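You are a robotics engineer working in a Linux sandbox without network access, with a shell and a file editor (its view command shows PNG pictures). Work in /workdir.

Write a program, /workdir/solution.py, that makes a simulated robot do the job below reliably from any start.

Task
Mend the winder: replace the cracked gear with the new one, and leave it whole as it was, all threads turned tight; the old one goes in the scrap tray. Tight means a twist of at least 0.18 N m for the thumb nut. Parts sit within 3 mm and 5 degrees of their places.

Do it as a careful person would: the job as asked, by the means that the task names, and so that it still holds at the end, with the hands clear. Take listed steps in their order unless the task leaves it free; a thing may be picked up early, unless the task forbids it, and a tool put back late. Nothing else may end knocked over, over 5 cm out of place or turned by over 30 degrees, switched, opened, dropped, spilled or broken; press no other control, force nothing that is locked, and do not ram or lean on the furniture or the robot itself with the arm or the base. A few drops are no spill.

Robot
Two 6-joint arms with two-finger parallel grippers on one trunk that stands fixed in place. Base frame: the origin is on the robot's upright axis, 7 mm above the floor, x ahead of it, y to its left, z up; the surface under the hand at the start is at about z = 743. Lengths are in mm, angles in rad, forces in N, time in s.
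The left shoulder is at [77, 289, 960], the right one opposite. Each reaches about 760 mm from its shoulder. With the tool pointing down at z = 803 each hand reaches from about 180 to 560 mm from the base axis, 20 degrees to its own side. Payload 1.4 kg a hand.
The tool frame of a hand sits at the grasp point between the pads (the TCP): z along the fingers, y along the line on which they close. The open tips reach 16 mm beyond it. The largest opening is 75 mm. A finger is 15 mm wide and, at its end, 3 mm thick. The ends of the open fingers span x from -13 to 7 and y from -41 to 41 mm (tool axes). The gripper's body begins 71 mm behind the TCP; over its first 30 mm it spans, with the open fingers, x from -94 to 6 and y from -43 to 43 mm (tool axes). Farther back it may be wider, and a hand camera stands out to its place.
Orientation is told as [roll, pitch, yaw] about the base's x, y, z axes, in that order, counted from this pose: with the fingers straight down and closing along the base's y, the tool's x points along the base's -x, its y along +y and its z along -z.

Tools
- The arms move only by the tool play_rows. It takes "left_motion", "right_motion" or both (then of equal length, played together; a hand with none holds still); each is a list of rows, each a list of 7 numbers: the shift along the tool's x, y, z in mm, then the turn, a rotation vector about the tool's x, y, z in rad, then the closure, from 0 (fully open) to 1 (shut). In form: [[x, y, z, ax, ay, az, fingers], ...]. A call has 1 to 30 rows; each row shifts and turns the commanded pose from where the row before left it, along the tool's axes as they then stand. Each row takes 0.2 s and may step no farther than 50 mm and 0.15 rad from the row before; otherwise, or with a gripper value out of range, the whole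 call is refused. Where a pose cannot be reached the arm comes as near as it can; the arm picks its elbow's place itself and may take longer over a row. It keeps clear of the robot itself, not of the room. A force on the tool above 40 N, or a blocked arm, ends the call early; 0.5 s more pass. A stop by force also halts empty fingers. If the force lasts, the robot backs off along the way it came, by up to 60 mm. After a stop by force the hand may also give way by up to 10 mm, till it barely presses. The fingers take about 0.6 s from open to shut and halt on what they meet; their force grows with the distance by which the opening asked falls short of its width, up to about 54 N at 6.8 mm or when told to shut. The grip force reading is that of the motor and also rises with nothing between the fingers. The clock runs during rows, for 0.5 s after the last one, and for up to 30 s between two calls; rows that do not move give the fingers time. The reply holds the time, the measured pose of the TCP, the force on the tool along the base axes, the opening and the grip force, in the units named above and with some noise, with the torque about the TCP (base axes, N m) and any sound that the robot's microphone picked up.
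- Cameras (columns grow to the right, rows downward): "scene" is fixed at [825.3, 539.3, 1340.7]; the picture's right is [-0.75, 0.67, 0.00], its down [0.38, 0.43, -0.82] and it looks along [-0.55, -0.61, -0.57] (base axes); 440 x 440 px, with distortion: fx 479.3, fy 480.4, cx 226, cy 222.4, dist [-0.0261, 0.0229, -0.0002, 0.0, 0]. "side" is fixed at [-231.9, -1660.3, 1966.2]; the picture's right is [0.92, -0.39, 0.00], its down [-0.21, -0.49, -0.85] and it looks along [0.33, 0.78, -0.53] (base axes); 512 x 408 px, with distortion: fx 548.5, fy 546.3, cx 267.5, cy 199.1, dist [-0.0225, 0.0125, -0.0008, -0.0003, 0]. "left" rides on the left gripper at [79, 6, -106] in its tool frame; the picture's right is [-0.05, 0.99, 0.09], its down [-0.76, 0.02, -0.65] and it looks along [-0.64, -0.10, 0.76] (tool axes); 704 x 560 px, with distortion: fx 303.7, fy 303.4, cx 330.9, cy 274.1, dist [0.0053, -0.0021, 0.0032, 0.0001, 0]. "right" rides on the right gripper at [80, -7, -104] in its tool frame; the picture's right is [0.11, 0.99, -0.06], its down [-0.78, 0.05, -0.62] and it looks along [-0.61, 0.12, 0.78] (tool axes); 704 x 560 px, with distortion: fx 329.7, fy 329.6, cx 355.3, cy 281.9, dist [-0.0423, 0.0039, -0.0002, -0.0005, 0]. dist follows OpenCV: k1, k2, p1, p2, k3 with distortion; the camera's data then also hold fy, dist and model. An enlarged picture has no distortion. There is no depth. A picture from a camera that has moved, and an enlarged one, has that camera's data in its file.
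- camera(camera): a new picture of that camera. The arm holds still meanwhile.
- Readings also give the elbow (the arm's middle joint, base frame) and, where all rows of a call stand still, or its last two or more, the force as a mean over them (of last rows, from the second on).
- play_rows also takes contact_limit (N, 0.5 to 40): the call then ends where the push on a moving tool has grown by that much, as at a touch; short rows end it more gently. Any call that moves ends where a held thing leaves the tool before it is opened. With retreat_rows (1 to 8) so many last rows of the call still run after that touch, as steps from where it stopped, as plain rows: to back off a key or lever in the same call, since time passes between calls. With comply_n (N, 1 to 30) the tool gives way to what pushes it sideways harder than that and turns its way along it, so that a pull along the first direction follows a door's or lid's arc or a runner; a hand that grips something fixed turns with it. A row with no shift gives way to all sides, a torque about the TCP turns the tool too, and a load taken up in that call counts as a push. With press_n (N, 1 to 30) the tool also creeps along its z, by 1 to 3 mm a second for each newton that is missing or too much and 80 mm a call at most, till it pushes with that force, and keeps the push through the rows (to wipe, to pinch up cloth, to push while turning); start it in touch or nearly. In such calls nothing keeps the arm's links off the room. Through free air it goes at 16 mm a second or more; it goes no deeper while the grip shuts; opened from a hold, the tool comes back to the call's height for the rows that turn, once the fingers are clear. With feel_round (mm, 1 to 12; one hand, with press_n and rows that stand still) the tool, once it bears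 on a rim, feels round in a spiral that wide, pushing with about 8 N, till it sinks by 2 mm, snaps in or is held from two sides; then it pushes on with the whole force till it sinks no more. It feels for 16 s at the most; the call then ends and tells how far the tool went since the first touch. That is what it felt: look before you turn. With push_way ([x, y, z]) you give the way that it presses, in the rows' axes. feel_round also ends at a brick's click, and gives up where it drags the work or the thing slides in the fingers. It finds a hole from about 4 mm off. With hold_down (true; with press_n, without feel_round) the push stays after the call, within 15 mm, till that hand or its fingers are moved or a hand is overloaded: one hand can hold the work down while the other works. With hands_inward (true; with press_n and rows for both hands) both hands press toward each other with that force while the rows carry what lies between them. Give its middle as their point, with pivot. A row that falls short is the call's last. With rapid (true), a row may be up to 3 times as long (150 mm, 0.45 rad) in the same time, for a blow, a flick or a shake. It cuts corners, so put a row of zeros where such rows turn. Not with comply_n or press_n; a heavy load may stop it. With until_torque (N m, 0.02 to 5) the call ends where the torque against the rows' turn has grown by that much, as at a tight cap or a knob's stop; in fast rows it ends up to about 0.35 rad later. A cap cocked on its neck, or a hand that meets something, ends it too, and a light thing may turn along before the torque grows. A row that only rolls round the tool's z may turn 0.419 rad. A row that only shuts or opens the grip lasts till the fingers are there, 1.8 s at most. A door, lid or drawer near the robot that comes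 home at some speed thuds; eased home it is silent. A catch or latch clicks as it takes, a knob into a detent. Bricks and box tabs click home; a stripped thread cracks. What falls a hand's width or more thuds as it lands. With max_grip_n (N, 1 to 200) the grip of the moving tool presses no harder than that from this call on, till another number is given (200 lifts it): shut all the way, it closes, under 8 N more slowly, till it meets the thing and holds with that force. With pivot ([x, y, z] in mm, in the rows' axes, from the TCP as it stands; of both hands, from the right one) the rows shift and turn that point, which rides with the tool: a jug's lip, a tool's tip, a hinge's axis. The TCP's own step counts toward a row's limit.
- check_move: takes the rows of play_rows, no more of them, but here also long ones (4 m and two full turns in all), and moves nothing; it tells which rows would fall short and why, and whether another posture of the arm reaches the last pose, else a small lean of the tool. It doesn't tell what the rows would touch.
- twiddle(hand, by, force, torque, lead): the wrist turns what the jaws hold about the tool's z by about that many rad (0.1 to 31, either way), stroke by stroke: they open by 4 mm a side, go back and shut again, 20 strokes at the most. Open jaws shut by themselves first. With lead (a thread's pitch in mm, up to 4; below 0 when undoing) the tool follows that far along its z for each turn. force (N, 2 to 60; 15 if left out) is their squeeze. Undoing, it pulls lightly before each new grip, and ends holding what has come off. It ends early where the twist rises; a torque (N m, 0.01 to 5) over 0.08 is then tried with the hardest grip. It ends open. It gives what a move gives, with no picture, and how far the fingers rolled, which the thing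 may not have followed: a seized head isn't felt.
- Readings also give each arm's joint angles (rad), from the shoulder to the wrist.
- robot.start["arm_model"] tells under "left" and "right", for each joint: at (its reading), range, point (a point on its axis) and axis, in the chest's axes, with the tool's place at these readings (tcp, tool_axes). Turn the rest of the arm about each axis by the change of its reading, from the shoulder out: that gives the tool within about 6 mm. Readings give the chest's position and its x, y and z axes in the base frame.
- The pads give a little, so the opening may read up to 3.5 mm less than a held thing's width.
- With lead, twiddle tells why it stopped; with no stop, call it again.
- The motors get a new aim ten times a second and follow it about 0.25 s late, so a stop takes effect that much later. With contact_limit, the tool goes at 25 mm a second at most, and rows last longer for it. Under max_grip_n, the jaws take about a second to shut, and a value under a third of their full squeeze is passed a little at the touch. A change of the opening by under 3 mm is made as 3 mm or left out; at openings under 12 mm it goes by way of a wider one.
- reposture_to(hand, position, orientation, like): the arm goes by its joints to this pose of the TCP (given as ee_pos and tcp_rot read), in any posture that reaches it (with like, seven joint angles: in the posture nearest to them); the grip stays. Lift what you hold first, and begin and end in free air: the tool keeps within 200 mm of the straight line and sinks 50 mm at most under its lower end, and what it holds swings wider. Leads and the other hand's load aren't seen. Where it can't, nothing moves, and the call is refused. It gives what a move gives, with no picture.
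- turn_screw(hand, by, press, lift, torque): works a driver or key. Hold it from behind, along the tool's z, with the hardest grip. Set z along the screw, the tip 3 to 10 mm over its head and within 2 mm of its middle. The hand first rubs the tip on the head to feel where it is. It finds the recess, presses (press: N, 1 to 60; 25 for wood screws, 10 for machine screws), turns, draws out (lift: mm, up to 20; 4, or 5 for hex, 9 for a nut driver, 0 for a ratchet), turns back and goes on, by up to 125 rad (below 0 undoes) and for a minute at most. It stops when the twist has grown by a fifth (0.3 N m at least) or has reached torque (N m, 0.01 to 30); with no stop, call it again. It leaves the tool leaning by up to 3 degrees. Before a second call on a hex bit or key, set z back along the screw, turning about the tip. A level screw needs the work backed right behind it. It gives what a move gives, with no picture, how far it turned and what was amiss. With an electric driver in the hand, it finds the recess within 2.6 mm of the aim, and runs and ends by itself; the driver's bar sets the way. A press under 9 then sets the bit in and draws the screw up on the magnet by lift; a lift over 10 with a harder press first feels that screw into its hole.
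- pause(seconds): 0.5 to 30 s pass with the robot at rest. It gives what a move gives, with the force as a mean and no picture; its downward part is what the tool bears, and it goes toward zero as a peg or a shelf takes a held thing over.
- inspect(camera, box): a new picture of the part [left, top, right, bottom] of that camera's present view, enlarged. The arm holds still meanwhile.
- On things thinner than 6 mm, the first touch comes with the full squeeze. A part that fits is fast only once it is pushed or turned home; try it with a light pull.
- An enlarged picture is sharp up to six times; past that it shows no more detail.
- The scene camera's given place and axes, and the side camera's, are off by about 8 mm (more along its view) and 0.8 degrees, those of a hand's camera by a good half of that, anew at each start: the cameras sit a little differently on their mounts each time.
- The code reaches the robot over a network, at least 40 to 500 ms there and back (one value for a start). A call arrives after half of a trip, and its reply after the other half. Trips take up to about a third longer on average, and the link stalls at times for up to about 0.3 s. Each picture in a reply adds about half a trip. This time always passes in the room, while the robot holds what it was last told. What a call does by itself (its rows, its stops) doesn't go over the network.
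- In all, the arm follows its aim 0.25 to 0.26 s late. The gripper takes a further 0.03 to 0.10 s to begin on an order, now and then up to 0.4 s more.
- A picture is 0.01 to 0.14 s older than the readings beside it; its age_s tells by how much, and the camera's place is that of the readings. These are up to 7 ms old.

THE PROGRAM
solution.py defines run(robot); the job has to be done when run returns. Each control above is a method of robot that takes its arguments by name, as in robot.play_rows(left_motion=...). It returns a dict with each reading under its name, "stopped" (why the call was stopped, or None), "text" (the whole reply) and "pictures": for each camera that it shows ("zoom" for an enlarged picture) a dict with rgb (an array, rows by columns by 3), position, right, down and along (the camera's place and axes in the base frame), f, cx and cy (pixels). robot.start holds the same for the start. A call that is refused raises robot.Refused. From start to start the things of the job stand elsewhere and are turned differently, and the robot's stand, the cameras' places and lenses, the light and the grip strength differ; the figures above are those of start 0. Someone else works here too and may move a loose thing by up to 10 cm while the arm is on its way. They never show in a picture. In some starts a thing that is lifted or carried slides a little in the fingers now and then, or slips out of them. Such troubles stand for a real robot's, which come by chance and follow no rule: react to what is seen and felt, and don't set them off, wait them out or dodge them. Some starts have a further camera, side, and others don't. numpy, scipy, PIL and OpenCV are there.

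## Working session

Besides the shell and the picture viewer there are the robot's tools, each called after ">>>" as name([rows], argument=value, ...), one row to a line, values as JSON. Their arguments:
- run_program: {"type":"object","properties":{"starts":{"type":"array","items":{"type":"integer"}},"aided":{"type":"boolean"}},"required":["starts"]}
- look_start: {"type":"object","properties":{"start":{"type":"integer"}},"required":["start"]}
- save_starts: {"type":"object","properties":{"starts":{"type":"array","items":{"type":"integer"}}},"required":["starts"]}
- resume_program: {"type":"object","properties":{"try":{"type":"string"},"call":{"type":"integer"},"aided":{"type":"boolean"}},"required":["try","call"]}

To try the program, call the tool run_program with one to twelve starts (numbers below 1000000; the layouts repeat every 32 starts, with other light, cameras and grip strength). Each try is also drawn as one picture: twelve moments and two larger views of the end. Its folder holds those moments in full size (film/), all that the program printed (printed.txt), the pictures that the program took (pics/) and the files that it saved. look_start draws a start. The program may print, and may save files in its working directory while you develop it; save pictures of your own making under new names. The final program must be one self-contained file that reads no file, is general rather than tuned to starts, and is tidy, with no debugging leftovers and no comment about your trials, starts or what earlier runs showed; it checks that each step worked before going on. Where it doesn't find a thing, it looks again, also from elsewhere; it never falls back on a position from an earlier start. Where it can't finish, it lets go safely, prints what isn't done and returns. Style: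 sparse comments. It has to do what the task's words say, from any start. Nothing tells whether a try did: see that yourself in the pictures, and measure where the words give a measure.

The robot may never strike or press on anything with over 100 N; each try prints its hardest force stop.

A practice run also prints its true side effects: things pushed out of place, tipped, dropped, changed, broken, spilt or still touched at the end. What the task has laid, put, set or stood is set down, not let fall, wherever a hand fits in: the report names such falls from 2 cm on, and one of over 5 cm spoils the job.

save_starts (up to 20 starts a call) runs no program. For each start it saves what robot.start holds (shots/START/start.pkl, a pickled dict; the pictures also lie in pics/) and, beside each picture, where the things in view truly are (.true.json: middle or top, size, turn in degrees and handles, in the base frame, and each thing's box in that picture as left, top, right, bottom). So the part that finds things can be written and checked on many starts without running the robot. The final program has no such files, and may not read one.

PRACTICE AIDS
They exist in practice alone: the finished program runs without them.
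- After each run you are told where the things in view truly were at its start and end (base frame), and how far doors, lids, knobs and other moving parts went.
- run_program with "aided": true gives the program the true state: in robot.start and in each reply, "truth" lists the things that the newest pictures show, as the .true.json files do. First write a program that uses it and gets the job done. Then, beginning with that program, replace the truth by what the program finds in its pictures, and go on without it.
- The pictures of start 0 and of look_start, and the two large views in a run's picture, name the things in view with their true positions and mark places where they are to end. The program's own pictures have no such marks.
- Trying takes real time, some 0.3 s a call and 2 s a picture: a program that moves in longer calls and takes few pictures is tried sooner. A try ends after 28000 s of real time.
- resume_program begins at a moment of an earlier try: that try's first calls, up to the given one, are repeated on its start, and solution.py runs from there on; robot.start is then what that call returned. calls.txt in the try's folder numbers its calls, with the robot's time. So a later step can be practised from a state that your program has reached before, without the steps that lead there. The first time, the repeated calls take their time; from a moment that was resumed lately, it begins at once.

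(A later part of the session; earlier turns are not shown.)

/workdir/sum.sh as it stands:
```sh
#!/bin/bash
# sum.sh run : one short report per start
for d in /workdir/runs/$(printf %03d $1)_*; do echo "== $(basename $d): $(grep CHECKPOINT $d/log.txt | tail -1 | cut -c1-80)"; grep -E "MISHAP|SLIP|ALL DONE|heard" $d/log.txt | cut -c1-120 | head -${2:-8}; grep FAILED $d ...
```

>>> run_program(starts=[1,2,4,5,6,8,9,10,11,12,13,15], aided=true)

```text
start 1: the program ran to its end; ended at 1725 s after 964 calls; force stops 0; side effects: none; picture: runs/019_start1/film.png
truly, at the start (base frame, mm): wool winder base middle [452.0, -223.0, 792.0], turned -68.0 degrees; large gear middle [442.0, -198.0, 783.0], turned -68.0 degrees; new gear middle [547.0, -363.0, 763.0], turned -84.0 degrees; gear bridge middle [452.0, -223.0, 784.0], turned -68.0 degrees; crank middle [441.0, -198.0, 809.0], turned -68.0 degrees; winding cone middle [473.0, -274.0, 833.0], turned -68.0 degrees; thumb nut middle [413.0, -129.0, 798.0], turned -68.0 degrees; cracked gear middle [476.0, -273.0, 783.0], turned -68.0 degrees; scrap tray top [306.0, 84.0, 751.0], turned -57.0 degrees; scrap tray middle [306.0, 84.0, 761.0], turned -57.0 degrees; leaflet middle [612.0, -77.0, 879.0], turned -55.0 degrees; thread take-up lever middle [641.0, 83.0, 1019.0], slid to 0.0 (shut 0.0, open 34.0); fabric swatch middle [372.0, 271.0, 747.0], its own corners [[279.0, 259.0, 747.0], [333.0, 190.0, 747.0], [462.0, 283.0, 747.0], [408.0, 352.0, 747.0]], 100% lying open; bobbin middle [529.0, 166.0, 757.0], turned -55.0 degrees; empty bobbin middle [502.0, 205.0, 757.0], turned -55.0 degrees; empty bobbin middle [474.0, 245.0, 757.0], turned -55.0 degrees
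truly, at the end (base frame, mm): wool winder base middle [450.0, -222.0, 792.0], turned -68.0 degrees; large gear middle [440.0, -197.0, 783.0], turned -68.0 degrees; new gear middle [471.0, -273.0, 783.0], turned -68.0 degrees; gear bridge middle [450.0, -222.0, 784.0], turned -68.0 degrees; crank middle [385.0, -54.0, 767.0], turned -45.0 degrees; winding cone middle [292.0, -81.0, 791.0], turned -23.0 degrees; thumb nut middle [412.0, -127.0, 798.0], turned -111.0 degrees; cracked gear middle [312.0, 91.0, 767.0], turned -12.0 degrees; scrap tray top [306.0, 84.0, 751.0], turned -57.0 degrees; leaflet middle [612.0, -77.0, 879.0], turned -55.0 degrees; fabric swatch middle [298.0, 377.0, 748.0], its own corners [[204.0, 380.0, 748.0], [248.0, 303.0, 749.0], [389.0, 375.0, 747.0], [346.0, 452.0, 747.0]], 100% lying open; scrap tray middle [306.0, 84.0, 761.0], turned -57.0 degrees; fabric swatch middle [372.0, 271.0, 747.0], its own corners [[279.0, 259.0, 747.0], [333.0, 190.0, 747.0], [462.0, 283.0, 747.0], [408.0, 352.0, 747.0]], 100% lying open; tailor chalk middle [421.0, 439.0, 750.0], turned 7.0 degrees; ruler middle [261.0, 573.0, 748.0], turned 35.0 degrees; thimble middle [506.0, 354.0, 757.0], turned -26.0 degrees
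truly, parts that move: thread take-up lever slides from 0 (shut) to 34 (open) mm: 0 at the start, 0 to 0 on the way, 0 at the end; thread tension dial turns from 0 (shut) to 110 (open) degrees: 41.1 at the start, 41.1 to 41.1 on the way, 41.1 at the end

start 2: the program ran to its end; ended at 1381 s after 583 calls; force stops 0; side effects: none; picture: runs/019_start2/film.png
truly, at the start (base frame, mm): wool winder base middle [426.0, -4.0, 799.0], turned -84.0 degrees; large gear middle [423.0, 23.0, 790.0], turned -84.0 degrees; new gear middle [471.0, -212.0, 770.0], turned -74.0 degrees; gear bridge middle [426.0, -4.0, 790.0], turned -84.0 degrees; crank middle [423.0, 23.0, 815.0], turned -84.0 degrees; winding cone middle [432.0, -59.0, 839.0], turned -84.0 degrees; thumb nut middle [416.0, 97.0, 804.0], turned -84.0 degrees; cracked gear middle [435.0, -58.0, 790.0], turned -84.0 degrees; scrap tray top [466.0, 280.0, 757.0], turned -90.0 degrees; scrap tray middle [466.0, 280.0, 767.0], turned -90.0 degrees; leaflet middle [655.0, -35.0, 886.0], turned -90.0 degrees; felt pen middle [595.0, -378.0, 759.0], turned 7.0 degrees
truly, at the end (base frame, mm): wool winder base middle [428.0, -3.0, 799.0], turned -86.0 degrees; large gear middle [426.0, 24.0, 790.0], turned -86.0 degrees; new gear middle [432.0, -58.0, 790.0], turned -84.0 degrees; gear bridge middle [428.0, -3.0, 790.0], turned -86.0 degrees; crank middle [379.0, 165.0, 773.0], turned -76.0 degrees; winding cone middle [359.0, -177.0, 797.0], turned -129.0 degrees; thumb nut middle [421.0, 99.0, 804.0], turned -11.0 degrees; cracked gear middle [471.0, 282.0, 774.0], turned -45.0 degrees; scrap tray top [466.0, 280.0, 757.0], turned -90.0 degrees; scrap tray middle [466.0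, 280.0, 767.0], turned -90.0 degrees; leaflet middle [655.0, -35.0, 886.0], turned -90.0 degrees; bobbin middle [724.0, 212.0, 763.0], turned -90.0 degrees; empty bobbin middle [724.0, 260.0, 763.0], turned -90.0 degrees; bobbin cover middle [769.0, 70.0, 825.0], slid to 0.0 (shut 0.0, open 32.0); bobbin middle [783.0, 70.0, 817.0], turned -90.0 degrees; bobbin tray middle [745.0, 260.0, 759.0], turned -90.0 degrees
truly, parts that move: stitch length dial turns from 0 (shut) to 200 (open) degrees: 100 at the start, 100 to 100 on the way, 100 at the end; needle position dial turns from 0 (shut) to 48 (open) degrees: 24 at the start, 24 to 24 on the way, 24 at the end; stitch width dial turns from 0 (shut) to 88 (open) degrees: 0 at the start, 0 to 0 on the way, 0 at the end; bobbin cover slides from 0 (shut) to 32 (open) mm: 0 at the start, 0 to 0 on the way, 0 at the end; thread tension dial turns from 0 (shut) to 110 (open) degrees: 41.1 at the start, 41.1 to 41.1 on the way, 41.1 at the end; sewing pedal turns from 0 (shut) to 12 (open) degrees: -0 at the start, -0 to -0 on the way, -0 at the end; power switch slides from 0 (shut) to 9 (open) mm: -0 at the start, -0 to -0 on the way, -0 at the end

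start 4: the program ran to its end; ended at 588 s after 220 calls; force stops 0; side effects: none; picture: runs/019_start4/film.png
truly, at the start (base frame, mm): wool winder base middle [446.0, -27.0, 798.0], turned -45.0 degrees; large gear middle [427.0, -8.0, 789.0], turned -45.0 degrees; new gear middle [687.0, -202.0, 769.0], turned -46.0 degrees; gear bridge middle [446.0, -27.0, 789.0], turned -45.0 degrees; crank middle [426.0, -8.0, 814.0], turned -45.0 degrees; winding cone middle [484.0, -66.0, 838.0], turned -45.0 degrees; thumb nut middle [374.0, 45.0, 803.0], turned -45.0 degrees; cracked gear middle [487.0, -64.0, 789.0], turned -45.0 degrees; scrap tray top [316.0, 164.0, 756.0], turned -41.0 degrees; scrap tray middle [316.0, 164.0, 766.0], turned -41.0 degrees; fabric swatch middle [352.0, 380.0, 753.0], its own corners [[262.0, 353.0, 752.0], [328.0, 294.0, 752.0], [439.0, 408.0, 753.0], [373.0, 467.0, 752.0]], 100% lying open; leaflet middle [647.0, 78.0, 885.0], turned -46.0 degrees; empty bobbin middle [491.0, 337.0, 762.0], turned -46.0 degrees; bobbin middle [524.0, 303.0, 762.0], turned -46.0 degrees; empty bobbin middle [457.0, 372.0, 762.0], turned -46.0 degrees; bobbin tray middle [506.0, 352.0, 758.0], turned -46.0 degrees
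truly, at the end (base frame, mm): wool winder base middle [446.0, -27.0, 798.0], turned -45.0 degrees; large gear middle [427.0, -8.0, 789.0], turned -45.0 degrees; new gear middle [687.0, -202.0, 769.0], turned -46.0 degrees; gear bridge middle [609.0, -275.0, 756.0], turned -38.0 degrees; crank middle [263.0, 61.0, 772.0], turned 22.0 degrees; winding cone middle [604.0, -145.0, 796.0], turned -37.0 degrees; thumb nut middle [267.0, 287.0, 762.0], turned -73.0 degrees; cracked gear middle [319.0, 167.0, 773.0], turned 5.0 degrees; scrap tray top [316.0, 164.0, 756.0], turned -41.0 degrees; scrap tray middle [316.0, 164.0, 766.0], turned -41.0 degrees; fabric swatch middle [352.0, 380.0, 753.0], its own corners [[262.0, 353.0, 752.0], [328.0, 294.0, 752.0], [439.0, 408.0, 753.0], [373.0, 467.0, 752.0]], 100% lying open; fabric swatch middle [261.0, 472.0, 753.0], its own corners [[168.0, 460.0, 753.0], [224.0, 391.0, 754.0], [351.0, 486.0, 753.0], [296.0, 554.0, 753.0]], 100% lying open; empty bobbin middle [491.0, 337.0, 762.0], turned -46.0 degrees; bobbin middle [524.0, 303.0, 762.0], turned -46.0 degrees; empty bobbin middle [457.0, 372.0, 762.0], turned -46.0 degrees; tailor chalk middle [361.0, 562.0, 756.0], turned 13.0 degrees
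truly, parts that move: bobbin cover slides from 0 (shut) to 32 (open) mm: 0 at the start, 0 to 0 on the way, 0 at the end; thread tension dial turns from 0 (shut) to 110 (open) degrees: 41.1 at the start, 41.1 to 41.1 on the way, 41.1 at the end; needle bar slides from 0 (shut) to 26 (open) mm: 0 at the start, 0 to 0 on the way, 0 at the end

start 5: the program ran to its end; ended at 604 s after 286 calls; force stops 0; side effects: none; picture: runs/019_start5/film.png
truly, at the start (base frame, mm): wool winder base middle [505.0, -28.0, 794.0], turned -104.0 degrees; large gear middle [511.0, -2.0, 785.0], turned -104.0 degrees; new gear middle [516.0, -274.0, 765.0], turned -73.0 degrees; gear bridge middle [505.0, -28.0, 786.0], turned -104.0 degrees; crank middle [511.0, -2.0, 811.0], turned -104.0 degrees; winding cone middle [491.0, -81.0, 835.0], turned -104.0 degrees; thumb nut middle [530.0, 71.0, 800.0], turned -104.0 degrees; cracked gear middle [494.0, -82.0, 785.0], turned -104.0 degrees; scrap tray top [527.0, 307.0, 753.0], turned -75.0 degrees; scrap tray middle [527.0, 307.0, 763.0], turned -75.0 degrees; leaflet middle [718.0, -55.0, 882.0], turned -94.0 degrees
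truly, at the end (base frame, mm): wool winder base middle [505.0, -28.0, 794.0], turned -104.0 degrees; large gear middle [512.0, -2.0, 785.0], turned -104.0 degrees; new gear middle [516.0, -274.0, 765.0], turned -73.0 degrees; gear bridge middle [505.0, -28.0, 786.0], turned -104.0 degrees; crank middle [518.0, 169.0, 769.0], turned -90.0 degrees; winding cone middle [425.0, -215.0, 793.0], turned -129.0 degrees; thumb nut middle [498.0, 84.0, 781.0], turned 76.0 degrees; cracked gear middle [494.0, -82.0, 785.0], turned -104.0 degrees; scrap tray top [527.0, 307.0, 753.0], turned -75.0 degrees; leaflet middle [718.0, -55.0, 882.0], turned -94.0 degrees; scrap tray middle [527.0, 307.0, 763.0], turned -75.0 degrees; bobbin cover middle [839.0, 41.0, 821.0], slid to 0.0 (shut 0.0, open 32.0); bobbin middle [806.0, 187.0, 759.0], turned -94.0 degrees; thread take-up lever middle [841.0, 51.0, 1021.0], slid to 0.0 (shut 0.0, open 34.0); bobbin middle [853.0, 40.0, 813.0], turned -94.0 degrees; reverse lever middle [814.0, -172.0, 909.0], slid to -0.0 (shut 0.0, open 20.0)
truly, parts that move: bobbin cover slides from 0 (shut) to 32 (open) mm: 0 at the start, 0 to 0 on the way, 0 at the end; thread tension dial turns from 0 (shut) to 110 (open) degrees: 41.1 at the start, 41.1 to 41.1 on the way, 41.1 at the end; stitch selector dial turns from 0 (shut) to 180 (open) degrees: 60 at the start, 60 to 60 on the way, 60 at the end; stitch length dial turns from 0 (shut) to 200 (open) degrees: 100 at the start, 100 to 100 on the way, 100 at the end; reverse lever slides from 0 (shut) to 20 (open) mm: -0 at the start, -0 to -0 on the way, -0 at the end; thread take-up lever slides from 0 (shut) to 34 (open) mm: 0 at the start, 0 to 0 on the way, 0 at the end; needle position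 dial turns from 0 (shut) to 48 (open) degrees: 24 at the start, 24 to 24 on the way, 24 at the end

start 6: the program ran to its end; ended at 1779 s after 957 calls; force stops 0; side effects: none; picture: runs/019_start6/film.png
truly, at the start (base frame, mm): wool winder base middle [471.0, 57.0, 792.0], turned -42.0 degrees; large gear middle [451.0, 75.0, 783.0], turned -42.0 degrees; new gear middle [610.0, -103.0, 763.0], turned -35.0 degrees; gear bridge middle [471.0, 57.0, 784.0], turned -42.0 degrees; crank middle [451.0, 75.0, 809.0], turned -42.0 degrees; winding cone middle [512.0, 21.0, 833.0], turned -42.0 degrees; thumb nut middle [395.0, 125.0, 798.0], turned -42.0 degrees; cracked gear middle [514.0, 23.0, 783.0], turned -42.0 degrees; scrap tray top [320.0, 217.0, 751.0], turned -34.0 degrees; scrap tray middle [320.0, 217.0, 761.0], turned -34.0 degrees; fabric swatch middle [336.0, 451.0, 747.0], its own corners [[248.0, 418.0, 747.0], [317.0, 363.0, 747.0], [421.0, 484.0, 747.0], [351.0, 539.0, 747.0]], 100% lying open; leaflet middle [651.0, 169.0, 879.0], turned -42.0 degrees; thread take-up lever middle [642.0, 332.0, 1019.0], slid to 0.0 (shut 0.0, open 34.0); bobbin middle [513.0, 386.0, 757.0], turned -42.0 degrees; empty bobbin middle [477.0, 418.0, 757.0], turned -42.0 degrees; empty bobbin middle [441.0, 450.0, 757.0], turned -42.0 degrees
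truly, at the end (base frame, mm): wool winder base middle [474.0, 64.0, 792.0], turned -46.0 degrees; large gear middle [455.0, 83.0, 783.0], turned -46.0 degrees; new gear middle [512.0, 24.0, 783.0], turned -46.0 degrees; gear bridge middle [473.0, 64.0, 784.0], turned -47.0 degrees; crank middle [624.0, -179.0, 767.0], turned -94.0 degrees; winding cone middle [531.0, -120.0, 791.0], turned -48.0 degrees; thumb nut middle [403.0, 137.0, 798.0], turned -3.0 degrees; cracked gear middle [321.0, 223.0, 767.0], turned -34.0 degrees; scrap tray top [320.0, 217.0, 751.0], turned -34.0 degrees; scrap tray middle [320.0, 217.0, 761.0], turned -34.0 degrees; leaflet middle [651.0, 169.0, 879.0], turned -42.0 degrees; bobbin middle [513.0, 386.0, 757.0], turned -42.0 degrees; empty bobbin middle [477.0, 418.0, 757.0], turned -42.0 degrees; bobbin cover middle [649.0, 324.0, 818.0], slid to 0.0 (shut 0.0, open 32.0); bobbin tray middle [492.0, 433.0, 753.0], turned -42.0 degrees; bobbin middle [542.0, 417.0, 757.0], turned -42.0 degrees
truly, parts that move: thread take-up lever slides from 0 (shut) to 34 (open) mm: 0 at the start, 0 to 0 on the way, 0 at the end; bobbin cover slides from 0 (shut) to 32 (open) mm: 0 at the start, 0 to 0 on the way, 0 at the end; thread tension dial turns from 0 (shut) to 110 (open) degrees: 41.1 at the start, 41.1 to 41.1 on the way, 41.1 at the end; needle bar slides from 0 (shut) to 26 (open) mm: 0 at the start, 0 to 0 on the way, 0 at the end; stitch length dial turns from 0 (shut) to 200 (open) degrees: 100 at the start, 100 to 100 on the way, 100 at the end; feed dog slides from -3 (shut) to 3 (open) mm: -0 at the start, -0 to -0 on the way, -0 at the end

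start 8: the program ran to its end; ended at 1957 s after 1027 calls; force stops 0; side effects: none; picture: runs/019_start8/film.png
truly, at the start (base frame, mm): wool winder base middle [461.0, 3.0, 797.0], turned -99.0 degrees; large gear middle [465.0, 30.0, 788.0], turned -99.0 degrees; new gear middle [455.0, -267.0, 768.0], turned -69.0 degrees; gear bridge middle [461.0, 3.0, 789.0], turned -99.0 degrees; crank middle [465.0, 30.0, 814.0], turned -99.0 degrees; winding cone middle [453.0, -51.0, 838.0], turned -99.0 degrees; thumb nut middle [476.0, 104.0, 803.0], turned -99.0 degrees; cracked gear middle [456.0, -51.0, 788.0], turned -99.0 degrees; scrap tray top [510.0, 274.0, 756.0], turned -66.0 degrees; scrap tray middle [510.0, 274.0, 766.0], turned -66.0 degrees; leaflet middle [687.0, -55.0, 884.0], turned -89.0 degrees; felt pen middle [607.0, -362.0, 758.0], turned -32.0 degrees
truly, at the end (base frame, mm): wool winder base middle [474.0, 5.0, 797.0], turned -109.0 degrees; large gear middle [483.0, 31.0, 788.0], turned -109.0 degrees; new gear middle [457.0, -47.0, 788.0], turned -108.0 degrees; gear bridge middle [474.0, 6.0, 789.0], turned -109.0 degrees; crank middle [410.0, 183.0, 772.0], turned -68.0 degrees; winding cone middle [402.0, -189.0, 796.0], turned -118.0 degrees; thumb nut middle [507.0, 102.0, 803.0], turned -64.0 degrees; cracked gear middle [516.0, 275.0, 772.0], turned -66.0 degrees; scrap tray top [510.0, 274.0, 756.0], turned -66.0 degrees; scrap tray middle [510.0, 274.0, 766.0], turned -66.0 degrees; leaflet middle [687.0, -55.0, 884.0], turned -89.0 degrees; bobbin middle [753.0, 193.0, 762.0], turned -89.0 degrees; empty bobbin middle [753.0, 241.0, 762.0], turned -89.0 degrees; bobbin tray middle [774.0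, 241.0, 758.0], turned -89.0 degrees; bobbin middle [795.0, 193.0, 762.0], turned -89.0 degrees; empty bobbin middle [752.0, 289.0, 762.0], turned -89.0 degrees
truly, parts that move: thread take-up lever slides from 0 (shut) to 34 (open) mm: 0 at the start, 0 to 0 on the way, 0 at the end; stitch length dial turns from 0 (shut) to 200 (open) degrees: 100 at the start, 100 to 100 on the way, 100 at the end; stitch selector dial turns from 0 (shut) to 180 (open) degrees: 60 at the start, 60 to 60 on the way, 60 at the end; stitch width dial turns from 0 (shut) to 88 (open) degrees: 0 at the start, 0 to 0 on the way, 0 at the end; needle position dial turns from 0 (shut) to 48 (open) degrees: 24 at the start, 24 to 24 on the way, 24 at the end; sewing pedal turns from 0 (shut) to 12 (open) degrees: -0 at the start, -0 to -0 on the way, -0 at the end

start 9: the program ran to its end; ended at 1715 s after 996 calls; force stops 0; side effects: none; picture: runs/019_start9/film.png
truly, at the start (base frame, mm): wool winder base middle [465.0, 7.0, 796.0], turned -97.0 degrees; large gear middle [468.0, 34.0, 787.0], turned -97.0 degrees; new gear middle [486.0, -252.0, 767.0], turned -55.0 degrees; gear bridge middle [465.0, 7.0, 787.0], turned -97.0 degrees; crank middle [468.0, 34.0, 812.0], turned -97.0 degrees; winding cone middle [459.0, -48.0, 836.0], turned -97.0 degrees; thumb nut middle [477.0, 108.0, 801.0], turned -97.0 degrees; cracked gear middle [462.0, -48.0, 787.0], turned -97.0 degrees; scrap tray top [528.0, 228.0, 754.0], turned -85.0 degrees; scrap tray middle [528.0, 228.0, 764.0], turned -85.0 degrees; leaflet middle [678.0, -76.0, 883.0], turned -91.0 degrees
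truly, at the end (base frame, mm): wool winder base middle [467.0, 9.0, 796.0], turned -99.0 degrees; large gear middle [471.0, 35.0, 787.0], turned -101.0 degrees; new gear middle [459.0, -46.0, 787.0], turned -93.0 degrees; gear bridge middle [467.0, 8.0, 787.0], turned -99.0 degrees; crank middle [411.0, 186.0, 770.0], turned -59.0 degrees; winding cone middle [398.0, -188.0, 794.0], turned -108.0 degrees; thumb nut middle [483.0, 109.0, 801.0], turned -50.0 degrees; cracked gear middle [530.0, 229.0, 771.0], turned -40.0 degrees; scrap tray top [528.0, 228.0, 754.0], turned -85.0 degrees; scrap tray middle [528.0, 228.0, 764.0], turned -85.0 degrees; leaflet middle [678.0, -76.0, 883.0], turned -91.0 degrees; bobbin middle [752.0, 170.0, 760.0], turned -91.0 degrees; empty bobbin middle [753.0, 218.0, 760.0], turned -91.0 degrees; bobbin tray middle [774.0, 217.0, 756.0], turned -91.0 degrees; empty bobbin middle [754.0, 266.0, 760.0], turned -91.0 degrees; fabric swatch middle [686.0, 347.0, 751.0], its own corners [[604.0, 392.0, 751.0], [608.0, 304.0, 751.0], [767.0, 304.0, 751.0], [763.0, 392.0, 751.0]], 100% lying open
truly, parts that move: stitch width dial turns from 0 (shut) to 88 (open) degrees: 0 at the start, 0 to 0 on the way, 0 at the end; needle position dial turns from 0 (shut) to 48 (open) degrees: 24 at the start, 24 to 24 on the way, 24 at the end; bobbin cover slides from 0 (shut) to 32 (open) mm: 0 at the start, 0 to 0 on the way, 0 at the end; thread take-up lever slides from 0 (shut) to 34 (open) mm: 0 at the start, 0 to 0 on the way, 0 at the end; thread tension dial turns from 0 (shut) to 110 (open) degrees: 41.1 at the start, 41.1 to 41.1 on the way, 41.1 at the end; accessory drawer slides from 0 (shut) to 95 (open) mm: 0 at the start, 0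 to 0 on the way, 0 at the end; sewing pedal turns from 0 (shut) to 12 (open) degrees: -0 at the start, -0 to -0 on the way, -0 at the end; power switch slides from 0 (shut) to 9 (open) mm: -0 at the start, -0 to -0 on the way, -0 at the end

start 10: the program ran to its end; ended at 1864 s after 935 calls; force stops 0; side effects: none; picture: runs/019_start10/film.png
truly, at the start (base frame, mm): wool winder base middle [389.0, -90.0, 793.0], turned -70.0 degrees; large gear middle [379.0, -64.0, 784.0], turned -70.0 degrees; new gear middle [552.0, -296.0, 764.0], turned -71.0 degrees; gear bridge middle [389.0, -90.0, 785.0], turned -70.0 degrees; crank middle [379.0, -64.0, 810.0], turned -70.0 degrees; winding cone middle [408.0, -141.0, 834.0], turned -70.0 degrees; thumb nut middle [353.0, 6.0, 799.0], turned -70.0 degrees; cracked gear middle [411.0, -140.0, 784.0], turned -70.0 degrees; scrap tray top [282.0, 138.0, 752.0], turned -53.0 degrees; scrap tray middle [282.0, 138.0, 762.0], turned -53.0 degrees; leaflet middle [596.0, -24.0, 880.0], turned -56.0 degrees; bobbin middle [516.0, 221.0, 757.0], turned -56.0 degrees; empty bobbin middle [490.0, 260.0, 757.0], turned -56.0 degrees; fabric swatch middle [361.0, 327.0, 748.0], its own corners [[267.0, 318.0, 748.0], [321.0, 247.0, 748.0], [451.0, 339.0, 748.0], [398.0, 409.0, 748.0]], 100% lying open; empty bobbin middle [463.0, 300.0, 757.0], turned -56.0 degrees; bobbin tray middle [507.0, 272.0, 754.0], turned -56.0 degrees
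truly, at the end (base frame, mm): wool winder base middle [392.0, -87.0, 793.0], turned -73.0 degrees; large gear middle [384.0, -61.0, 784.0], turned -73.0 degrees; new gear middle [407.0, -139.0, 784.0], turned -73.0 degrees; gear bridge middle [392.0, -87.0, 785.0], turned -74.0 degrees; crank middle [256.0, -62.0, 768.0], turned 20.0 degrees; winding cone middle [235.0, 20.0, 792.0], turned -24.0 degrees; thumb nut middle [362.0, 11.0, 799.0], turned 58.0 degrees; cracked gear middle [284.0, 142.0, 768.0], turned -55.0 degrees; scrap tray top [282.0, 138.0, 752.0], turned -53.0 degrees; scrap tray middle [282.0, 138.0, 762.0], turned -53.0 degrees; leaflet middle [596.0, -24.0, 880.0], turned -56.0 degrees; bobbin middle [516.0, 221.0, 757.0], turned -56.0 degrees; empty bobbin middle [490.0, 260.0, 757.0], turned -56.0 degrees; bobbin cover middle [632.0, 127.0, 819.0], slid to 0.0 (shut 0.0, open 32.0); bobbin tray middle [507.0, 272.0, 754.0], turned -56.0 degrees; bobbin middle [552.0, 243.0, 757.0], turned -56.0 degrees
truly, parts that move: bobbin cover slides from 0 (shut) to 32 (open) mm: 0 at the start, 0 to 0 on the way, 0 at the end

start 11: the program ran to its end; ended at 560 s after 236 calls; force stops 0; side effects: none; picture: runs/019_start11/film.png
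truly, at the start (base frame, mm): wool winder base middle [442.0, 30.0, 794.0], turned -88.0 degrees; large gear middle [441.0, 57.0, 785.0], turned -88.0 degrees; new gear middle [543.0, -225.0, 765.0], turned -98.0 degrees; gear bridge middle [442.0, 30.0, 785.0], turned -88.0 degrees; crank middle [440.0, 57.0, 810.0], turned -88.0 degrees; winding cone middle [444.0, -24.0, 834.0], turned -88.0 degrees; thumb nut middle [438.0, 132.0, 799.0], turned -88.0 degrees; cracked gear middle [447.0, -24.0, 785.0], turned -88.0 degrees; scrap tray top [513.0, 292.0, 752.0], turned -100.0 degrees; scrap tray middle [513.0, 292.0, 762.0], turned -100.0 degrees
truly, at the end (base frame, mm): wool winder base middle [442.0, 30.0, 794.0], turned -88.0 degrees; large gear middle [441.0, 57.0, 785.0], turned -88.0 degrees; new gear middle [444.0, -24.0, 785.0], turned -114.0 degrees; gear bridge middle [477.0, -235.0, 752.0], turned 167.0 degrees; crank middle [399.0, 200.0, 768.0], turned -80.0 degrees; winding cone middle [475.0, -159.0, 792.0], turned -95.0 degrees; thumb nut middle [391.0, 294.0, 758.0], turned -138.0 degrees; cracked gear middle [517.0, 294.0, 769.0], turned -55.0 degrees; scrap tray top [513.0, 292.0, 752.0], turned -100.0 degrees; felt pen middle [664.0, -346.0, 754.0], turned -8.0 degrees; pen cap middle [656.0, -406.0, 755.0], turned -8.0 degrees; leaflet middle [689.0, -23.0, 881.0], turned -86.0 degrees; scrap tray middle [513.0, 292.0, 762.0], turned -100.0 degrees; stitch selector dial middle [803.0, -172.0, 902.0], turned to 60.0 degrees (shut 0.0, open 180.0); reverse lever middle [801.0, -124.0, 908.0], slid to -0.0 (shut 0.0, open 20.0); stitch length dial middle [801.0, -141.0, 982.0], turned to 100.0 degrees (shut 0.0, open 200.0)
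truly, parts that move: reverse lever slides from 0 (shut) to 20 (open) mm: -0 at the start, -0 to -0 on the way, -0 at the end; stitch selector dial turns from 0 (shut) to 180 (open) degrees: 60 at the start, 60 to 60 on the way, 60 at the end; stitch length dial turns from 0 (shut) to 200 (open) degrees: 100 at the start, 100 to 100 on the way, 100 at the end; needle position dial turns from 0 (shut) to 48 (open) degrees: 24 at the start, 24 to 24 on the way, 24 at the end; thread tension dial turns from 0 (shut) to 110 (open) degrees: 41.1 at the start, 41.1 to 41.1 on the way, 41.1 at the end; sewing pedal turns from 0 (shut) to 12 (open) degrees: -0 at the start, -0 to -0 on the way, -0 at the end; power switch slides from 0 (shut) to 9 (open) mm: -0 at the start, -0 to -0 on the way, -0 at the end

start 12: the program ran to its end; ended at 501 s after 215 calls; force stops 0; side effects: none; picture: runs/019_start12/film.png
truly, at the start (base frame, mm): wool winder base middle [366.0, 5.0, 787.0], turned -46.0 degrees; large gear middle [347.0, 25.0, 778.0], turned -46.0 degrees; new gear middle [615.0, -103.0, 758.0], turned -36.0 degrees; gear bridge middle [366.0, 5.0, 779.0], turned -46.0 degrees; crank middle [347.0, 24.0, 804.0], turned -46.0 degrees; winding cone middle [404.0, -34.0, 828.0], turned -46.0 degrees; thumb nut middle [295.0, 78.0, 793.0], turned -46.0 degrees; cracked gear middle [406.0, -32.0, 778.0], turned -46.0 degrees; scrap tray top [254.0, 195.0, 746.0], turned -41.0 degrees; scrap tray middle [254.0, 195.0, 756.0], turned -41.0 degrees; leaflet middle [566.0, 157.0, 874.0], turned -46.0 degrees; thread take-up lever middle [568.0, 320.0, 1014.0], slid to 0.0 (shut 0.0, open 34.0); thread tension dial middle [612.0, 298.0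, 1012.0], turned to 41.1 degrees (shut 0.0, open 110.0); bobbin middle [443.0, 383.0, 752.0], turned -46.0 degrees; needle position dial middle [673.0, 236.0, 1012.0], turned to 24.0 degrees (shut 0.0, open 48.0); empty bobbin middle [410.0, 418.0, 752.0], turned -46.0 degrees
truly, at the end (base frame, mm): wool winder base middle [366.0, 6.0, 787.0], turned -46.0 degrees; large gear middle [347.0, 26.0, 778.0], turned -46.0 degrees; new gear middle [615.0, -103.0, 758.0], turned -36.0 degrees; gear bridge middle [545.0, -197.0, 746.0], turned -31.0 degrees; crank middle [589.0, -305.0, 762.0], turned -130.0 degrees; winding cone middle [523.0, -105.0, 786.0], turned -68.0 degrees; thumb nut middle [220.0, 106.0, 752.0], turned -153.0 degrees; cracked gear middle [254.0, 196.0, 762.0], turned 3.0 degrees; scrap tray top [254.0, 195.0, 746.0], turned -41.0 degrees; scrap tray middle [254.0, 195.0, 756.0], turned -41.0 degrees; fabric swatch middle [271.0, 460.0, 742.0], its own corners [[181.0, 434.0, 742.0], [247.0, 375.0, 742.0], [358.0, 488.0, 742.0], [293.0, 547.0, 742.0]], 100% lying open; empty bobbin middle [377.0, 452.0, 752.0], turned -46.0 degrees; empty bobbin middle [410.0, 418.0, 752.0], turned -46.0 degrees; bobbin middle [406.0, 482.0, 752.0], turned -46.0 degrees; bobbin tray middle [425.0, 432.0, 748.0], turned -46.0 degrees; bobbin middle [443.0, 383.0, 752.0], turned -46.0 degrees
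truly, parts that move: thread take-up lever slides from 0 (shut) to 34 (open) mm: 0 at the start, 0 to 0 on the way, 0 at the end; thread tension dial turns from 0 (shut) to 110 (open) degrees: 41.1 at the start, 41.1 to 41.1 on the way, 41.1 at the end; needle position dial turns from 0 (shut) to 48 (open) degrees: 24 at the start, 24 to 24 on the way, 24 at the end

start 13: the program ran to its end; ended at 1648 s after 931 calls; force stops 0; side effects: none; picture: runs/019_start13/film.png
truly, at the start (base frame, mm): wool winder base middle [383.0, -115.0, 789.0], turned -73.0 degrees; large gear middle [375.0, -89.0, 780.0], turned -73.0 degrees; new gear middle [507.0, -309.0, 760.0], turned -61.0 degrees; gear bridge middle [383.0, -115.0, 781.0], turned -73.0 degrees; crank middle [374.0, -89.0, 806.0], turned -73.0 degrees; winding cone middle [399.0, -167.0, 830.0], turned -73.0 degrees; thumb nut middle [352.0, -18.0, 795.0], turned -73.0 degrees; cracked gear middle [402.0, -166.0, 780.0], turned -73.0 degrees; scrap tray top [275.0, 116.0, 748.0], turned -68.0 degrees; scrap tray middle [275.0, 116.0, 758.0], turned -68.0 degrees; leaflet middle [582.0, -19.0, 877.0], turned -58.0 degrees; thread take-up lever middle [618.0, 140.0, 1016.0], slid to 0.0 (shut 0.0, open 34.0); fabric swatch middle [357.0, 339.0, 744.0], its own corners [[264.0, 332.0, 744.0], [315.0, 260.0, 744.0], [448.0, 348.0, 744.0], [397.0, 419.0, 744.0]], 100% lying open; empty bobbin middle [484.0, 268.0, 754.0], turned -58.0 degrees; empty bobbin middle [459.0, 309.0, 754.0], turned -58.0 degrees; thread tension dial middle [657.0, 110.0, 1014.0], turned to 41.1 degrees (shut 0.0, open 110.0)
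truly, at the end (base frame, mm): wool winder base middle [387.0, -112.0, 789.0], turned -76.0 degrees; large gear middle [380.0, -86.0, 780.0], turned -76.0 degrees; new gear middle [399.0, -165.0, 780.0], turned -77.0 degrees; gear bridge middle [386.0, -112.0, 781.0], turned -77.0 degrees; crank middle [243.0, -59.0, 764.0], turned 32.0 degrees; winding cone middle [589.0, -361.0, 788.0], turned -96.0 degrees; thumb nut middle [363.0, -13.0, 795.0], turned 51.0 degrees; cracked gear middle [278.0, 116.0, 764.0], turned -24.0 degrees; scrap tray top [275.0, 116.0, 748.0], turned -68.0 degrees; scrap tray middle [275.0, 116.0, 758.0], turned -68.0 degrees; leaflet middle [583.0, -24.0, 877.0], turned -57.0 degrees; bobbin middle [510.0, 228.0, 754.0], turned -58.0 degrees; bobbin cover middle [623.0, 131.0, 816.0], slid to 0.0 (shut 0.0, open 32.0); empty bobbin middle [484.0, 268.0, 754.0], turned -58.0 degrees; bobbin middle [634.0, 138.0, 808.0], turned -58.0 degrees; bobbin middle [546.0, 249.0, 754.0], turned -58.0 degrees
truly, parts that move: thread take-up lever slides from 0 (shut) to 34 (open) mm: 0 at the start, 0 to 0 on the way, 0 at the end; thread tension dial turns from 0 (shut) to 110 (open) degrees: 41.1 at the start, 41.1 to 41.1 on the way, 41.1 at the end; bobbin cover slides from 0 (shut) to 32 (open) mm: 0 at the start, 0 to 0 on the way, 0 at the end; sewing pedal turns from 0 (shut) to 12 (open) degrees: -0 at the start, -0 to -0 on the way, -0 at the end

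start 15: the program ran to its end; ended at 3833 s after 1995 calls; force stops 0; side effects: none; picture: runs/019_start15/film.png
truly, at the start (base frame, mm): wool winder base middle [426.0, -92.0, 805.0], turned -79.0 degrees; large gear middle [420.0, -65.0, 796.0], turned -79.0 degrees; new gear middle [542.0, -261.0, 776.0], turned -101.0 degrees; gear bridge middle [426.0, -92.0, 796.0], turned -79.0 degrees; crank middle [420.0, -66.0, 821.0], turned -79.0 degrees; winding cone middle [436.0, -146.0, 845.0], turned -79.0 degrees; thumb nut middle [406.0, 8.0, 810.0], turned -79.0 degrees; cracked gear middle [439.0, -145.0, 796.0], turned -79.0 degrees; scrap tray top [515.0, 231.0, 763.0], turned -77.0 degrees; scrap tray middle [515.0, 231.0, 773.0], turned -77.0 degrees; leaflet middle [658.0, -45.0, 892.0], turned -83.0 degrees; felt pen middle [620.0, -373.0, 765.0], turned 48.0 degrees
truly, at the end (base frame, mm): wool winder base middle [421.0, -166.0, 805.0], turned -165.0 degrees; large gear middle [447.0, -159.0, 796.0], turned -164.0 degrees; new gear middle [368.0, -180.0, 796.0], turned -166.0 degrees; gear bridge middle [420.0, -166.0, 796.0], turned -165.0 degrees; crank middle [355.0, 68.0, 779.0], turned -56.0 degrees; winding cone middle [428.0, -307.0, 803.0], turned -102.0 degrees; thumb nut middle [520.0, -140.0, 810.0], turned 152.0 degrees; cracked gear middle [522.0, 232.0, 780.0], turned -33.0 degrees; scrap tray top [515.0, 231.0, 763.0], turned -77.0 degrees; leaflet middle [658.0, -45.0, 892.0], turned -83.0 degrees; fabric swatch middle [603.0, 375.0, 760.0], its own corners [[515.0, 407.0, 760.0], [532.0, 321.0, 760.0], [689.0, 344.0, 760.0], [672.0, 431.0, 760.0]], 100% lying open; fabric swatch middle [586.0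, 503.0, 761.0], its own corners [[505.0, 549.0, 760.0], [508.0, 461.0, 761.0], [667.0, 460.0, 760.0], [664.0, 547.0, 760.0]], 100% lying open; scrap tray middle [515.0, 231.0, 773.0], turned -77.0 degrees; felt pen middle [620.0, -373.0, 765.0], turned 48.0 degrees; empty bobbin middle [683.0, 305.0, 769.0], turned -83.0 degrees; empty bobbin middle [689.0, 257.0, 769.0], turned -83.0 degrees
truly, parts that move: thread take-up lever slides from 0 (shut) to 34 (open) mm: 0 at the start, 0 to 0 on the way, 0 at the end; bobbin cover slides from 0 (shut) to 32 (open) mm: 0 at the start, 0 to 0 on the way, 0 at the end; stitch length dial turns from 0 (shut) to 200 (open) degrees: 100 at the start, 100 to 100 on the way, 100 at the end; needle position dial turns from 0 (shut) to 48 (open) degrees: 24 at the start, 24 to 24 on the way, 24 at the end; thread tension dial turns from 0 (shut) to 110 (open) degrees: 41.1 at the start, 41.1 to 41.1 on the way, 41.1 at the end; stitch width dial turns from 0 (shut) to 88 (open) degrees: 0 at the start, 0 to 0 on the way, 0 at the end; sewing pedal turns from 0 (shut) to 12 (open) degrees: -0 at the start, -0 to -0 on the way, -0 at the end
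```

```bash
cd /workdir && ./sum.sh 19
```

```text
== 019_start1: [299] CHECKPOINT put back the bridge 744 667.8
[248] MISHAP the fingers don't get round the bridge
[488] SLIP 1104.3
y", line 1534, in screw_on raise Trouble("the thumb nut doesn't come tight") <run_path>.Trouble: the thumb nut doesn't come tight
== 019_start10: [268] CHECKPOINT put back the bridge 712 678.7
y", line 1534, in screw_on raise Trouble("the thumb nut doesn't come tight") <run_path>.Trouble: the thumb nut doesn't come tight
== 019_start11: [226] CHECKPOINT fit the new gear 616 544.7
[229] MISHAP the bridge isn't seen
g raise Trouble(f"no hand can bring the {thing.name} to its place") <run_path>.Trouble: no hand can bring the bridge to its place
== 019_start12: [215] CHECKPOINT put the cracked gear in the scrap tray 577 501.2
raise Trouble(f"no hand can bring the {thing.name} to its place") <run_path>.Trouble: no hand can bring the new gear to its place
== 019_start13: [264] CHECKPOINT put back the bridge 682 612.4
y", line 1534, in screw_on raise Trouble("the thumb nut doesn't come tight") <run_path>.Trouble: the thumb nut doesn't come tight
== 019_start15: [280] CHECKPOINT put back the bridge 771 756.3
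[732] MISHAP the winder isn't where it was
y", line 1534, in screw_on raise Trouble("the thumb nut doesn't come tight") <run_path>.Trouble: the thumb nut doesn't come tight
== 019_start2: [253] CHECKPOINT put back the bridge 721 677.3
y", line 1534, in screw_on raise Trouble("the thumb nut doesn't come tight") <run_path>.Trouble: the thumb nut doesn't come tight
== 019_start4: [220] CHECKPOINT put the cracked gear in the scrap tray 622 586.9
raise Trouble(f"no hand can bring the {thing.name} to its place") <run_path>.Trouble: no hand can bring the new gear to its place
== 019_start5: [81] CHECKPOINT take off the crank 196 165.4
[198] MISHAP the thumb nut doesn't come free
[202] MISHAP the thumb nut isn't seen
lution.py", line 1200, in find raise Trouble(f"the {thing.name} can't be found") <run_path>.Trouble: the thumb nut can't be found
== 019_start6: [294] CHECKPOINT put back the bridge 754 698.3
[707] SLIP 1447.9
y", line 1534, in screw_on raise Trouble("the thumb nut doesn't come tight") <run_path>.Trouble: the thumb nut doesn't come tight
== 019_start8: [272] CHECKPOINT put back the bridge 730 671.4
[485] SLIP 1178.6
[571] SLIP 1305.8
y", line 1534, in screw_on raise Trouble("the thumb nut doesn't come tight") <run_path>.Trouble: the thumb nut doesn't come tight
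== 019_start9: [290] CHECKPOINT put back the bridge 722 651.4
[556] SLIP 1160.4
y", line 1534, in screw_on raise Trouble("the thumb nut doesn't come tight") <run_path>.Trouble: the thumb nut doesn't come tight
```

```bash
cd /workdir && for s in 1 2 6 8 9 10 13 15; do echo "== $s $(grep -m1 stroke runs/019_start$s/log.txt | cut -c1-50) $(grep 'line up' runs/019_start$s/log.txt | tail -1 | cut -d']' -f3)"; grep tighten runs/019_start$s/log.txt | head -30 | awk 'NR%2==0{printf "%d/%.2f ", ($4-$3)*1000, $5}'; echo; done; grep -A36 -m1 "tighten" runs/019_start1/log.txt | tail -8 | cut -c1-170; grep -B8 -m1 "tighten" runs/019_start1/log.txt | cut -c1-170; for s in 1 2 6 8 9 10 13 15; do sed -n '/torque grew/,$p' runs/019_start$s/log.txt | grep -E "LOOK|tighten -0.45" | head -24 | awk '{if($2=="tighten")printf "T "; else printf "%s ", $(NF-1)}'; echo; done
```

```text
== 1 [79] stroke right -1.6 1.6 2.1073424255447017e-08  [8. 25. 16. 20. 16. 21.
26/-62.61 46/-62.53 51/-62.45 56/-62.46 53/-62.47 56/-62.41 61/-62.44 54/-62.35 66/-62.30 65/-62.29 68/-62.33 68/-62.32 76/-62.26 76/-62.27 79/-62.19 
== 2 [79] stroke left -1.6 1.6 0.0  [8. 34. 11. 21. 20. 24.
27/-94.29 48/-94.15 54/-94.14 45/-94.14 55/-94.11 57/-94.10 60/-94.03 64/-94.03 66/-94.01 69/-93.96 73/-93.96 74/-93.86 73/-93.83 80/-93.87 77/-93.82 
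== 6 [81] stroke left -1.6 1.6 0.0  [9. 28. 24. 23. 20. 22.
27/-69.60 45/-69.50 51/-69.46 48/-69.43 55/-69.38 55/-69.42 57/-69.38 60/-69.39 55/-69.37 52/-69.39 56/-69.39 61/-69.36 65/-69.32 67/-69.30 69/-69.26 
== 8 [73] stroke left -1.6 1.6 2.1073424255447017e-08  [11. 28. 25. 28. 13. 19.
24/-82.41 41/-82.26 46/-82.24 38/-82.21 45/-82.21 53/-82.19 48/-82.12 53/-82.14 59/-82.10 61/-82.09 67/-82.04 60/-82.00 77/-82.04 78/-82.03 79/-81.99 
== 9 [75] stroke left -1.6 1.6 2.1073424255447017e-08  [9. 38. 18. 22. 17. 21.
28/-87.83 52/-87.69 54/-87.60 49/-87.58 48/-87.61 57/-87.55 63/-87.51 68/-87.48 69/-87.50 66/-87.53 64/-87.54 64/-87.56 61/-87.61 67/-87.65 65/-87.59 
== 10 [80] stroke left -1.6 1.6 0.0  [6. 26. 15. 22. 21. 19.
27/-65.56 39/-65.40 48/-65.45 45/-65.41 53/-65.42 48/-65.39 53/-65.31 57/-65.27 60/-65.30 62/-65.25 77/-65.24 71/-65.22 79/-65.16 74/-65.22 78/-65.17 
== 13 [75] stroke left -1.6 1.6 0.0  [10. 34. 6. 12. 18. 20.
26/-63.02 46/-62.93 56/-62.91 56/-62.88 53/-62.87 53/-62.76 62/-62.77 56/-62.75 71/-62.69 72/-62.78 70/-62.71 74/-62.69 79/-62.65 80/-62.58 83/-62.63 
== 15 [77] stroke left -1.6 1.6 0.0  [7. 38. 16. 21. 17. 25.
27/-88.80 51/-88.69 59/-88.69 59/-88.67 61/-88.67 57/-88.64 55/-88.63 67/-88.55 59/-88.51 74/-88.51 73/-88.55 69/-88.49 86/-88.49 76/-88.39 82/-88.42 
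[439] tighten -0.45 -0.371 -62.19 [-0.09 -1.01 -0.25]
[442] turn 0.37 True [0.72 -0.01 0.37] 0.361 [-0.04 0. -0.02] [2.4 1.2 -1.1]
[443] LOOK right thumb nut True W 0.75 [0.1 -1.1 -0. -0. 0.1 -0.1] M 0.55 [0.1 -0.1 -0.3 0.1 0.1 -1.3] [-102. -0. 41.2] y0.0 t0.0 TRUE [-103 -1 41] y17 t0
[443] reach miss [1.17 -1.18 0.72 0.6 -1.25 -0.5 ]
[445] TEXT play_rows ['stopped in row 3 (right hand): the torque grew by the amount asked; the commanded pose is now the measured one']
[445] turn -3.2 False [-0.15 -0.12 -0.34] -0.094 [0.03 -0.07 -0.17] [1.3 1.8 1.1]
[448] turn 0.07 True [-0.32 0.06 -0.33] 0.071 [-0.04 0.06 -0.05] [2.7 2.4 0.1]
[449] LOOK right thumb nut True W 0.75 [-0.1 0.1 -0.1 0.1 0.1 0. ] M 0.51 [0. -0.1 -0.1 0.1 -0. -1.8] [-102. -0. 41.1] y0.0 t0.0 TRUE [-103 -1 41] y17 t0
[402] TEXT play_rows ['stopped in row 8 (right hand): the torque grew by the amount asked; the commanded pose is now the measured one']
[402] turn -3.2 False [0.34 1.68 -0.41] -0.779 [-0.09 -0.23 -0.22] [0.1 1.2 -0.1]
[405] turn 0.74 True [-2.41 1.14 -2.97] 0.736 [0.02 -0.03 -0.01] [-1.4 -0.5 -0.9]
[406] LOOK right thumb nut True W 0.73 [-0.2 -0.2 -0.2 0.1 0.2 -0.1] M 0.52 [0. -0.1 -0.2 0. 0.2 2.2] [-102. -0. 41.2] y0.0 t0.0 TRUE [-103 -1 41] y33 t0
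[406] reach miss [-1.23 1.59 -2.45 0.15 0.42 -0.44]
[408] LOOK right thumb nut True W 0.75 [0.1 -0.3 -0.1 -0.1 0.1 0. ] M 0.54 [0.1 -0.3 0.3 0.1 0.1 1. ] [-102. -0. 41.5] y0.0 t0.0 TRUE [-103 -1 41] y33 t0
[408] reach miss [0.02 0.36 0.25 0.35 -0.42 0.16]
[408] NUT HEIGHT 0.47192428500079586
[410] tighten -0.015 0.0 -62.72 [-0.1 0.2 -0. ]
y33 y33 T y17 y17 y17 T y6 y6 y6 T y0 y0 T y-5 y-5 y-5 T y-13 y-13 y-13 T y-21 y-21 
y122 y122 T y103 y103 T y95 y95 T y83 y84 y84 y84 y84 T y74 y74 y75 y75 y75 y75 y75 y75 y75 
y109 y109 T y97 y97 y97 y97 T y85 y85 y85 y85 T y78 y78 y78 T y73 y73 T y68 y68 y68 T 
y122 T y105 y105 y105 T y95 y95 y95 y95 T y84 y84 T y77 y77 y77 T y72 y72 y72 y72 y72 T 
y117 y117 T y107 y107 y107 T y96 y96 y96 y96 T y89 y89 y89 T y84 y84 y84 y84 y84 T y78 y78 
y-146 y-146 T y-162 y-162 y-162 T y-174 y-174 y-174 T y177 y177 y177 y177 y177 T y171 y171 y171 T y163 y163 y163 
y-156 y-156 T y-174 y-174 y-174 T y179 y179 y179 T y170 y170 T y164 y164 y164 T y160 y160 T y155 y155 y155 
y126 y126 T y107 y107 y107 y107 y107 T y94 y94 y94 T y81 y81 y81 y81 T y69 y69 y69 T y59 y59 
```

```bash
cd /workdir && grep -B12 -m1 "MISHAP" runs/019_start15/log.txt | grep -v tighten | cut -c1-170;  grep -B12 -A4 -m1 "MISHAP" runs/019_start5/log.txt | cut -c1-170; grep -B12 -A6 -m1 "MISHAP" runs/019_start1/log.txt | grep -v LOOK| cut -c1-170; grep -E "square|FITTED" runs/019_start11/log.txt; grep -A8 MISHAP runs/019_start11/log.txt | cut -c1-170
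```

```text
[728] turn 0.31 True [-0.33 -1.28 1.38] 0.295 [0.01 0.07 -0.04] [3.6 -1.6 0.7]
[729] LOOK left thumb nut True W 0.46 [-4.4 6.6 -3.5 -0.5 -1.4 7.4] M 0.71 [0.1 -0.2 -1.6 -0.2 -0.1 0.7] [-102. 0. 40.] y0.0 t0.0 TRUE [-102 0 41] y35 t0
[729] reach miss [-4.3 -0.88 -3.11 -1.02 -1.67 4.23]
[732] MISHAP the winder isn't where it was
[184] reach miss [1.45 -3.67 1.32 -1.35 -0.3 1.04]
[186] LOOK left thumb nut True W 0.73 [-2. -2.9 -0.7 -0.1 0.2 -0.4] M 0.62 [0.2 0.3 0.1 0.4 -0.1 -0.9] [-102. -0. 47.5] y0.0 t0.0 TRUE [-102 0 47] y87 t0
[186] reach miss [-3.07 -2.76 -1.52 0.02 0.5 -0.52]
[188] LOOK left thumb nut True W 0.72 [0.1 -0.7 0.6 -0.1 -0.1 0. ] M 0.61 [0.2 0.3 -0.1 0.4 -0.1 2.7] [-102. -0. 47.4] y0.0 t0.0 TRUE [-102 0 47] y87 t0
[188] reach miss [0.88 -1.18 2.28 -0.42 -0.16 0.19]
[190] turn 3.0 True [-3.24 -0.38 0.89] 2.999 [0.07 0.11 -0.04] [11.6 -5.3 1.9]
[191] pull [-1.14 2.05 10.98 0.41 0.65 -0.02]
[192] lift 0 [14.73 -7.49 33.57 -2.2 -4.21 0.02]
[193] lift 4 [15.78 -9.07 34.15 -2.32 -4.6 -0.08]
[194] lift 10 [15.03 -8.58 33.52 -2.33 -4.4 -0.04]
[195] lift 18 [14.89 -7.77 33.47 -2.2 -4.21 0.02]
[196] lift 26 [13.92 -8.44 32.69 -2.16 -4.17 -0.08]
[198] MISHAP the thumb nut doesn't come free
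[201] LOOK left thumb nut False W 0.76 [3.9 1.3 0.2 0.3 -0.5 0.1] M 0.08 [7.6 -1.7 -0.6 0.2 0.1 -6.6] [-108.2 -19.7 40.2] y0.1 t5.5 TRUE [-107 -34 16] y-180 t90
[202] LOOK left thumb nut False W 0.77 [0.1 -0. -0. 0.2 -0.1 -0. ] M 0.07 [-2.7 1.9 2.1 -0. -0.3 -3.7] [-108.2 -19.7 40.2] y0.1 t5.5 TRUE [-107 -34 16] y-180 t90
[202] MISHAP the thumb nut isn't seen
[204] LOOK left winder True W 0.72 [-4.8 -1.5 0.4 0.1 -0.2 -0. ] [0. 0. 0.] y0.0 t0.0 TRUE [505 -28 749] y-104 t0
[237] FITTED new gear [-0.49 0.2 0.43 -0.02 -0.04 -0.11]
[237] CHECKPOINT fit the new gear 634 552.6
[239] reach miss [-2.65 -2.8 23.88 -0.32 -0.38 -0.79]
[241] reach miss [-0.7 1.68 1.63 -0.31 -0.33 0.33]
[243] reach miss [-2.92 -1.94 -0.07 0.07 0.13 -0.02]
[245] reach miss [-3.07 2.59 -0.06 0.16 0.34 0.08]
[247] reach miss [-5.43 -0.14 0.11 0.14 0.84 0.05]
[248] MISHAP the fingers don't get round the bridge
[251] reach miss [-6.31 1.84 11.68 0.6 1.26 0.09]
[253] reach miss [-1.9 1.84 0.08 0.07 0.5 0.31]
[255] reach miss [0.66 -0.73 0.02 0.16 0.05 -0.09]
[28] square [0. 0. 0. 0. 0. 0. 0.]
[226] FITTED new gear [-0.08 0.26 0.31 0.1 -0.14 0. ]
[229] MISHAP the bridge isn't seen
[231] LOOK right winder True W 0.48 [1.1 5.9 0.1 -0.5 0.4 0.7] [0. 0. 0.] y0.0 t0.0 TRUE [442 30 748] y-88 t0
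[232] LOOK right bridge False M 0.02 [9.4 -10.1 0.2 -0. -0.1 -0.2] [343.6 59.9 -0.9] y-104.7 t0.5 TRUE [266 26 0] y-105 t0
[236] recognise bridge 0.76 105.1755 [477.59 -236.08 743.06]
[236] FAILED on.py", line 1646, in run job.persist(*step); job.done = k + 1; checkpoint(job, name) ~~~~~~~~~~~^^^^^^^ File "solution.py", line 1542, in persist return ste
```

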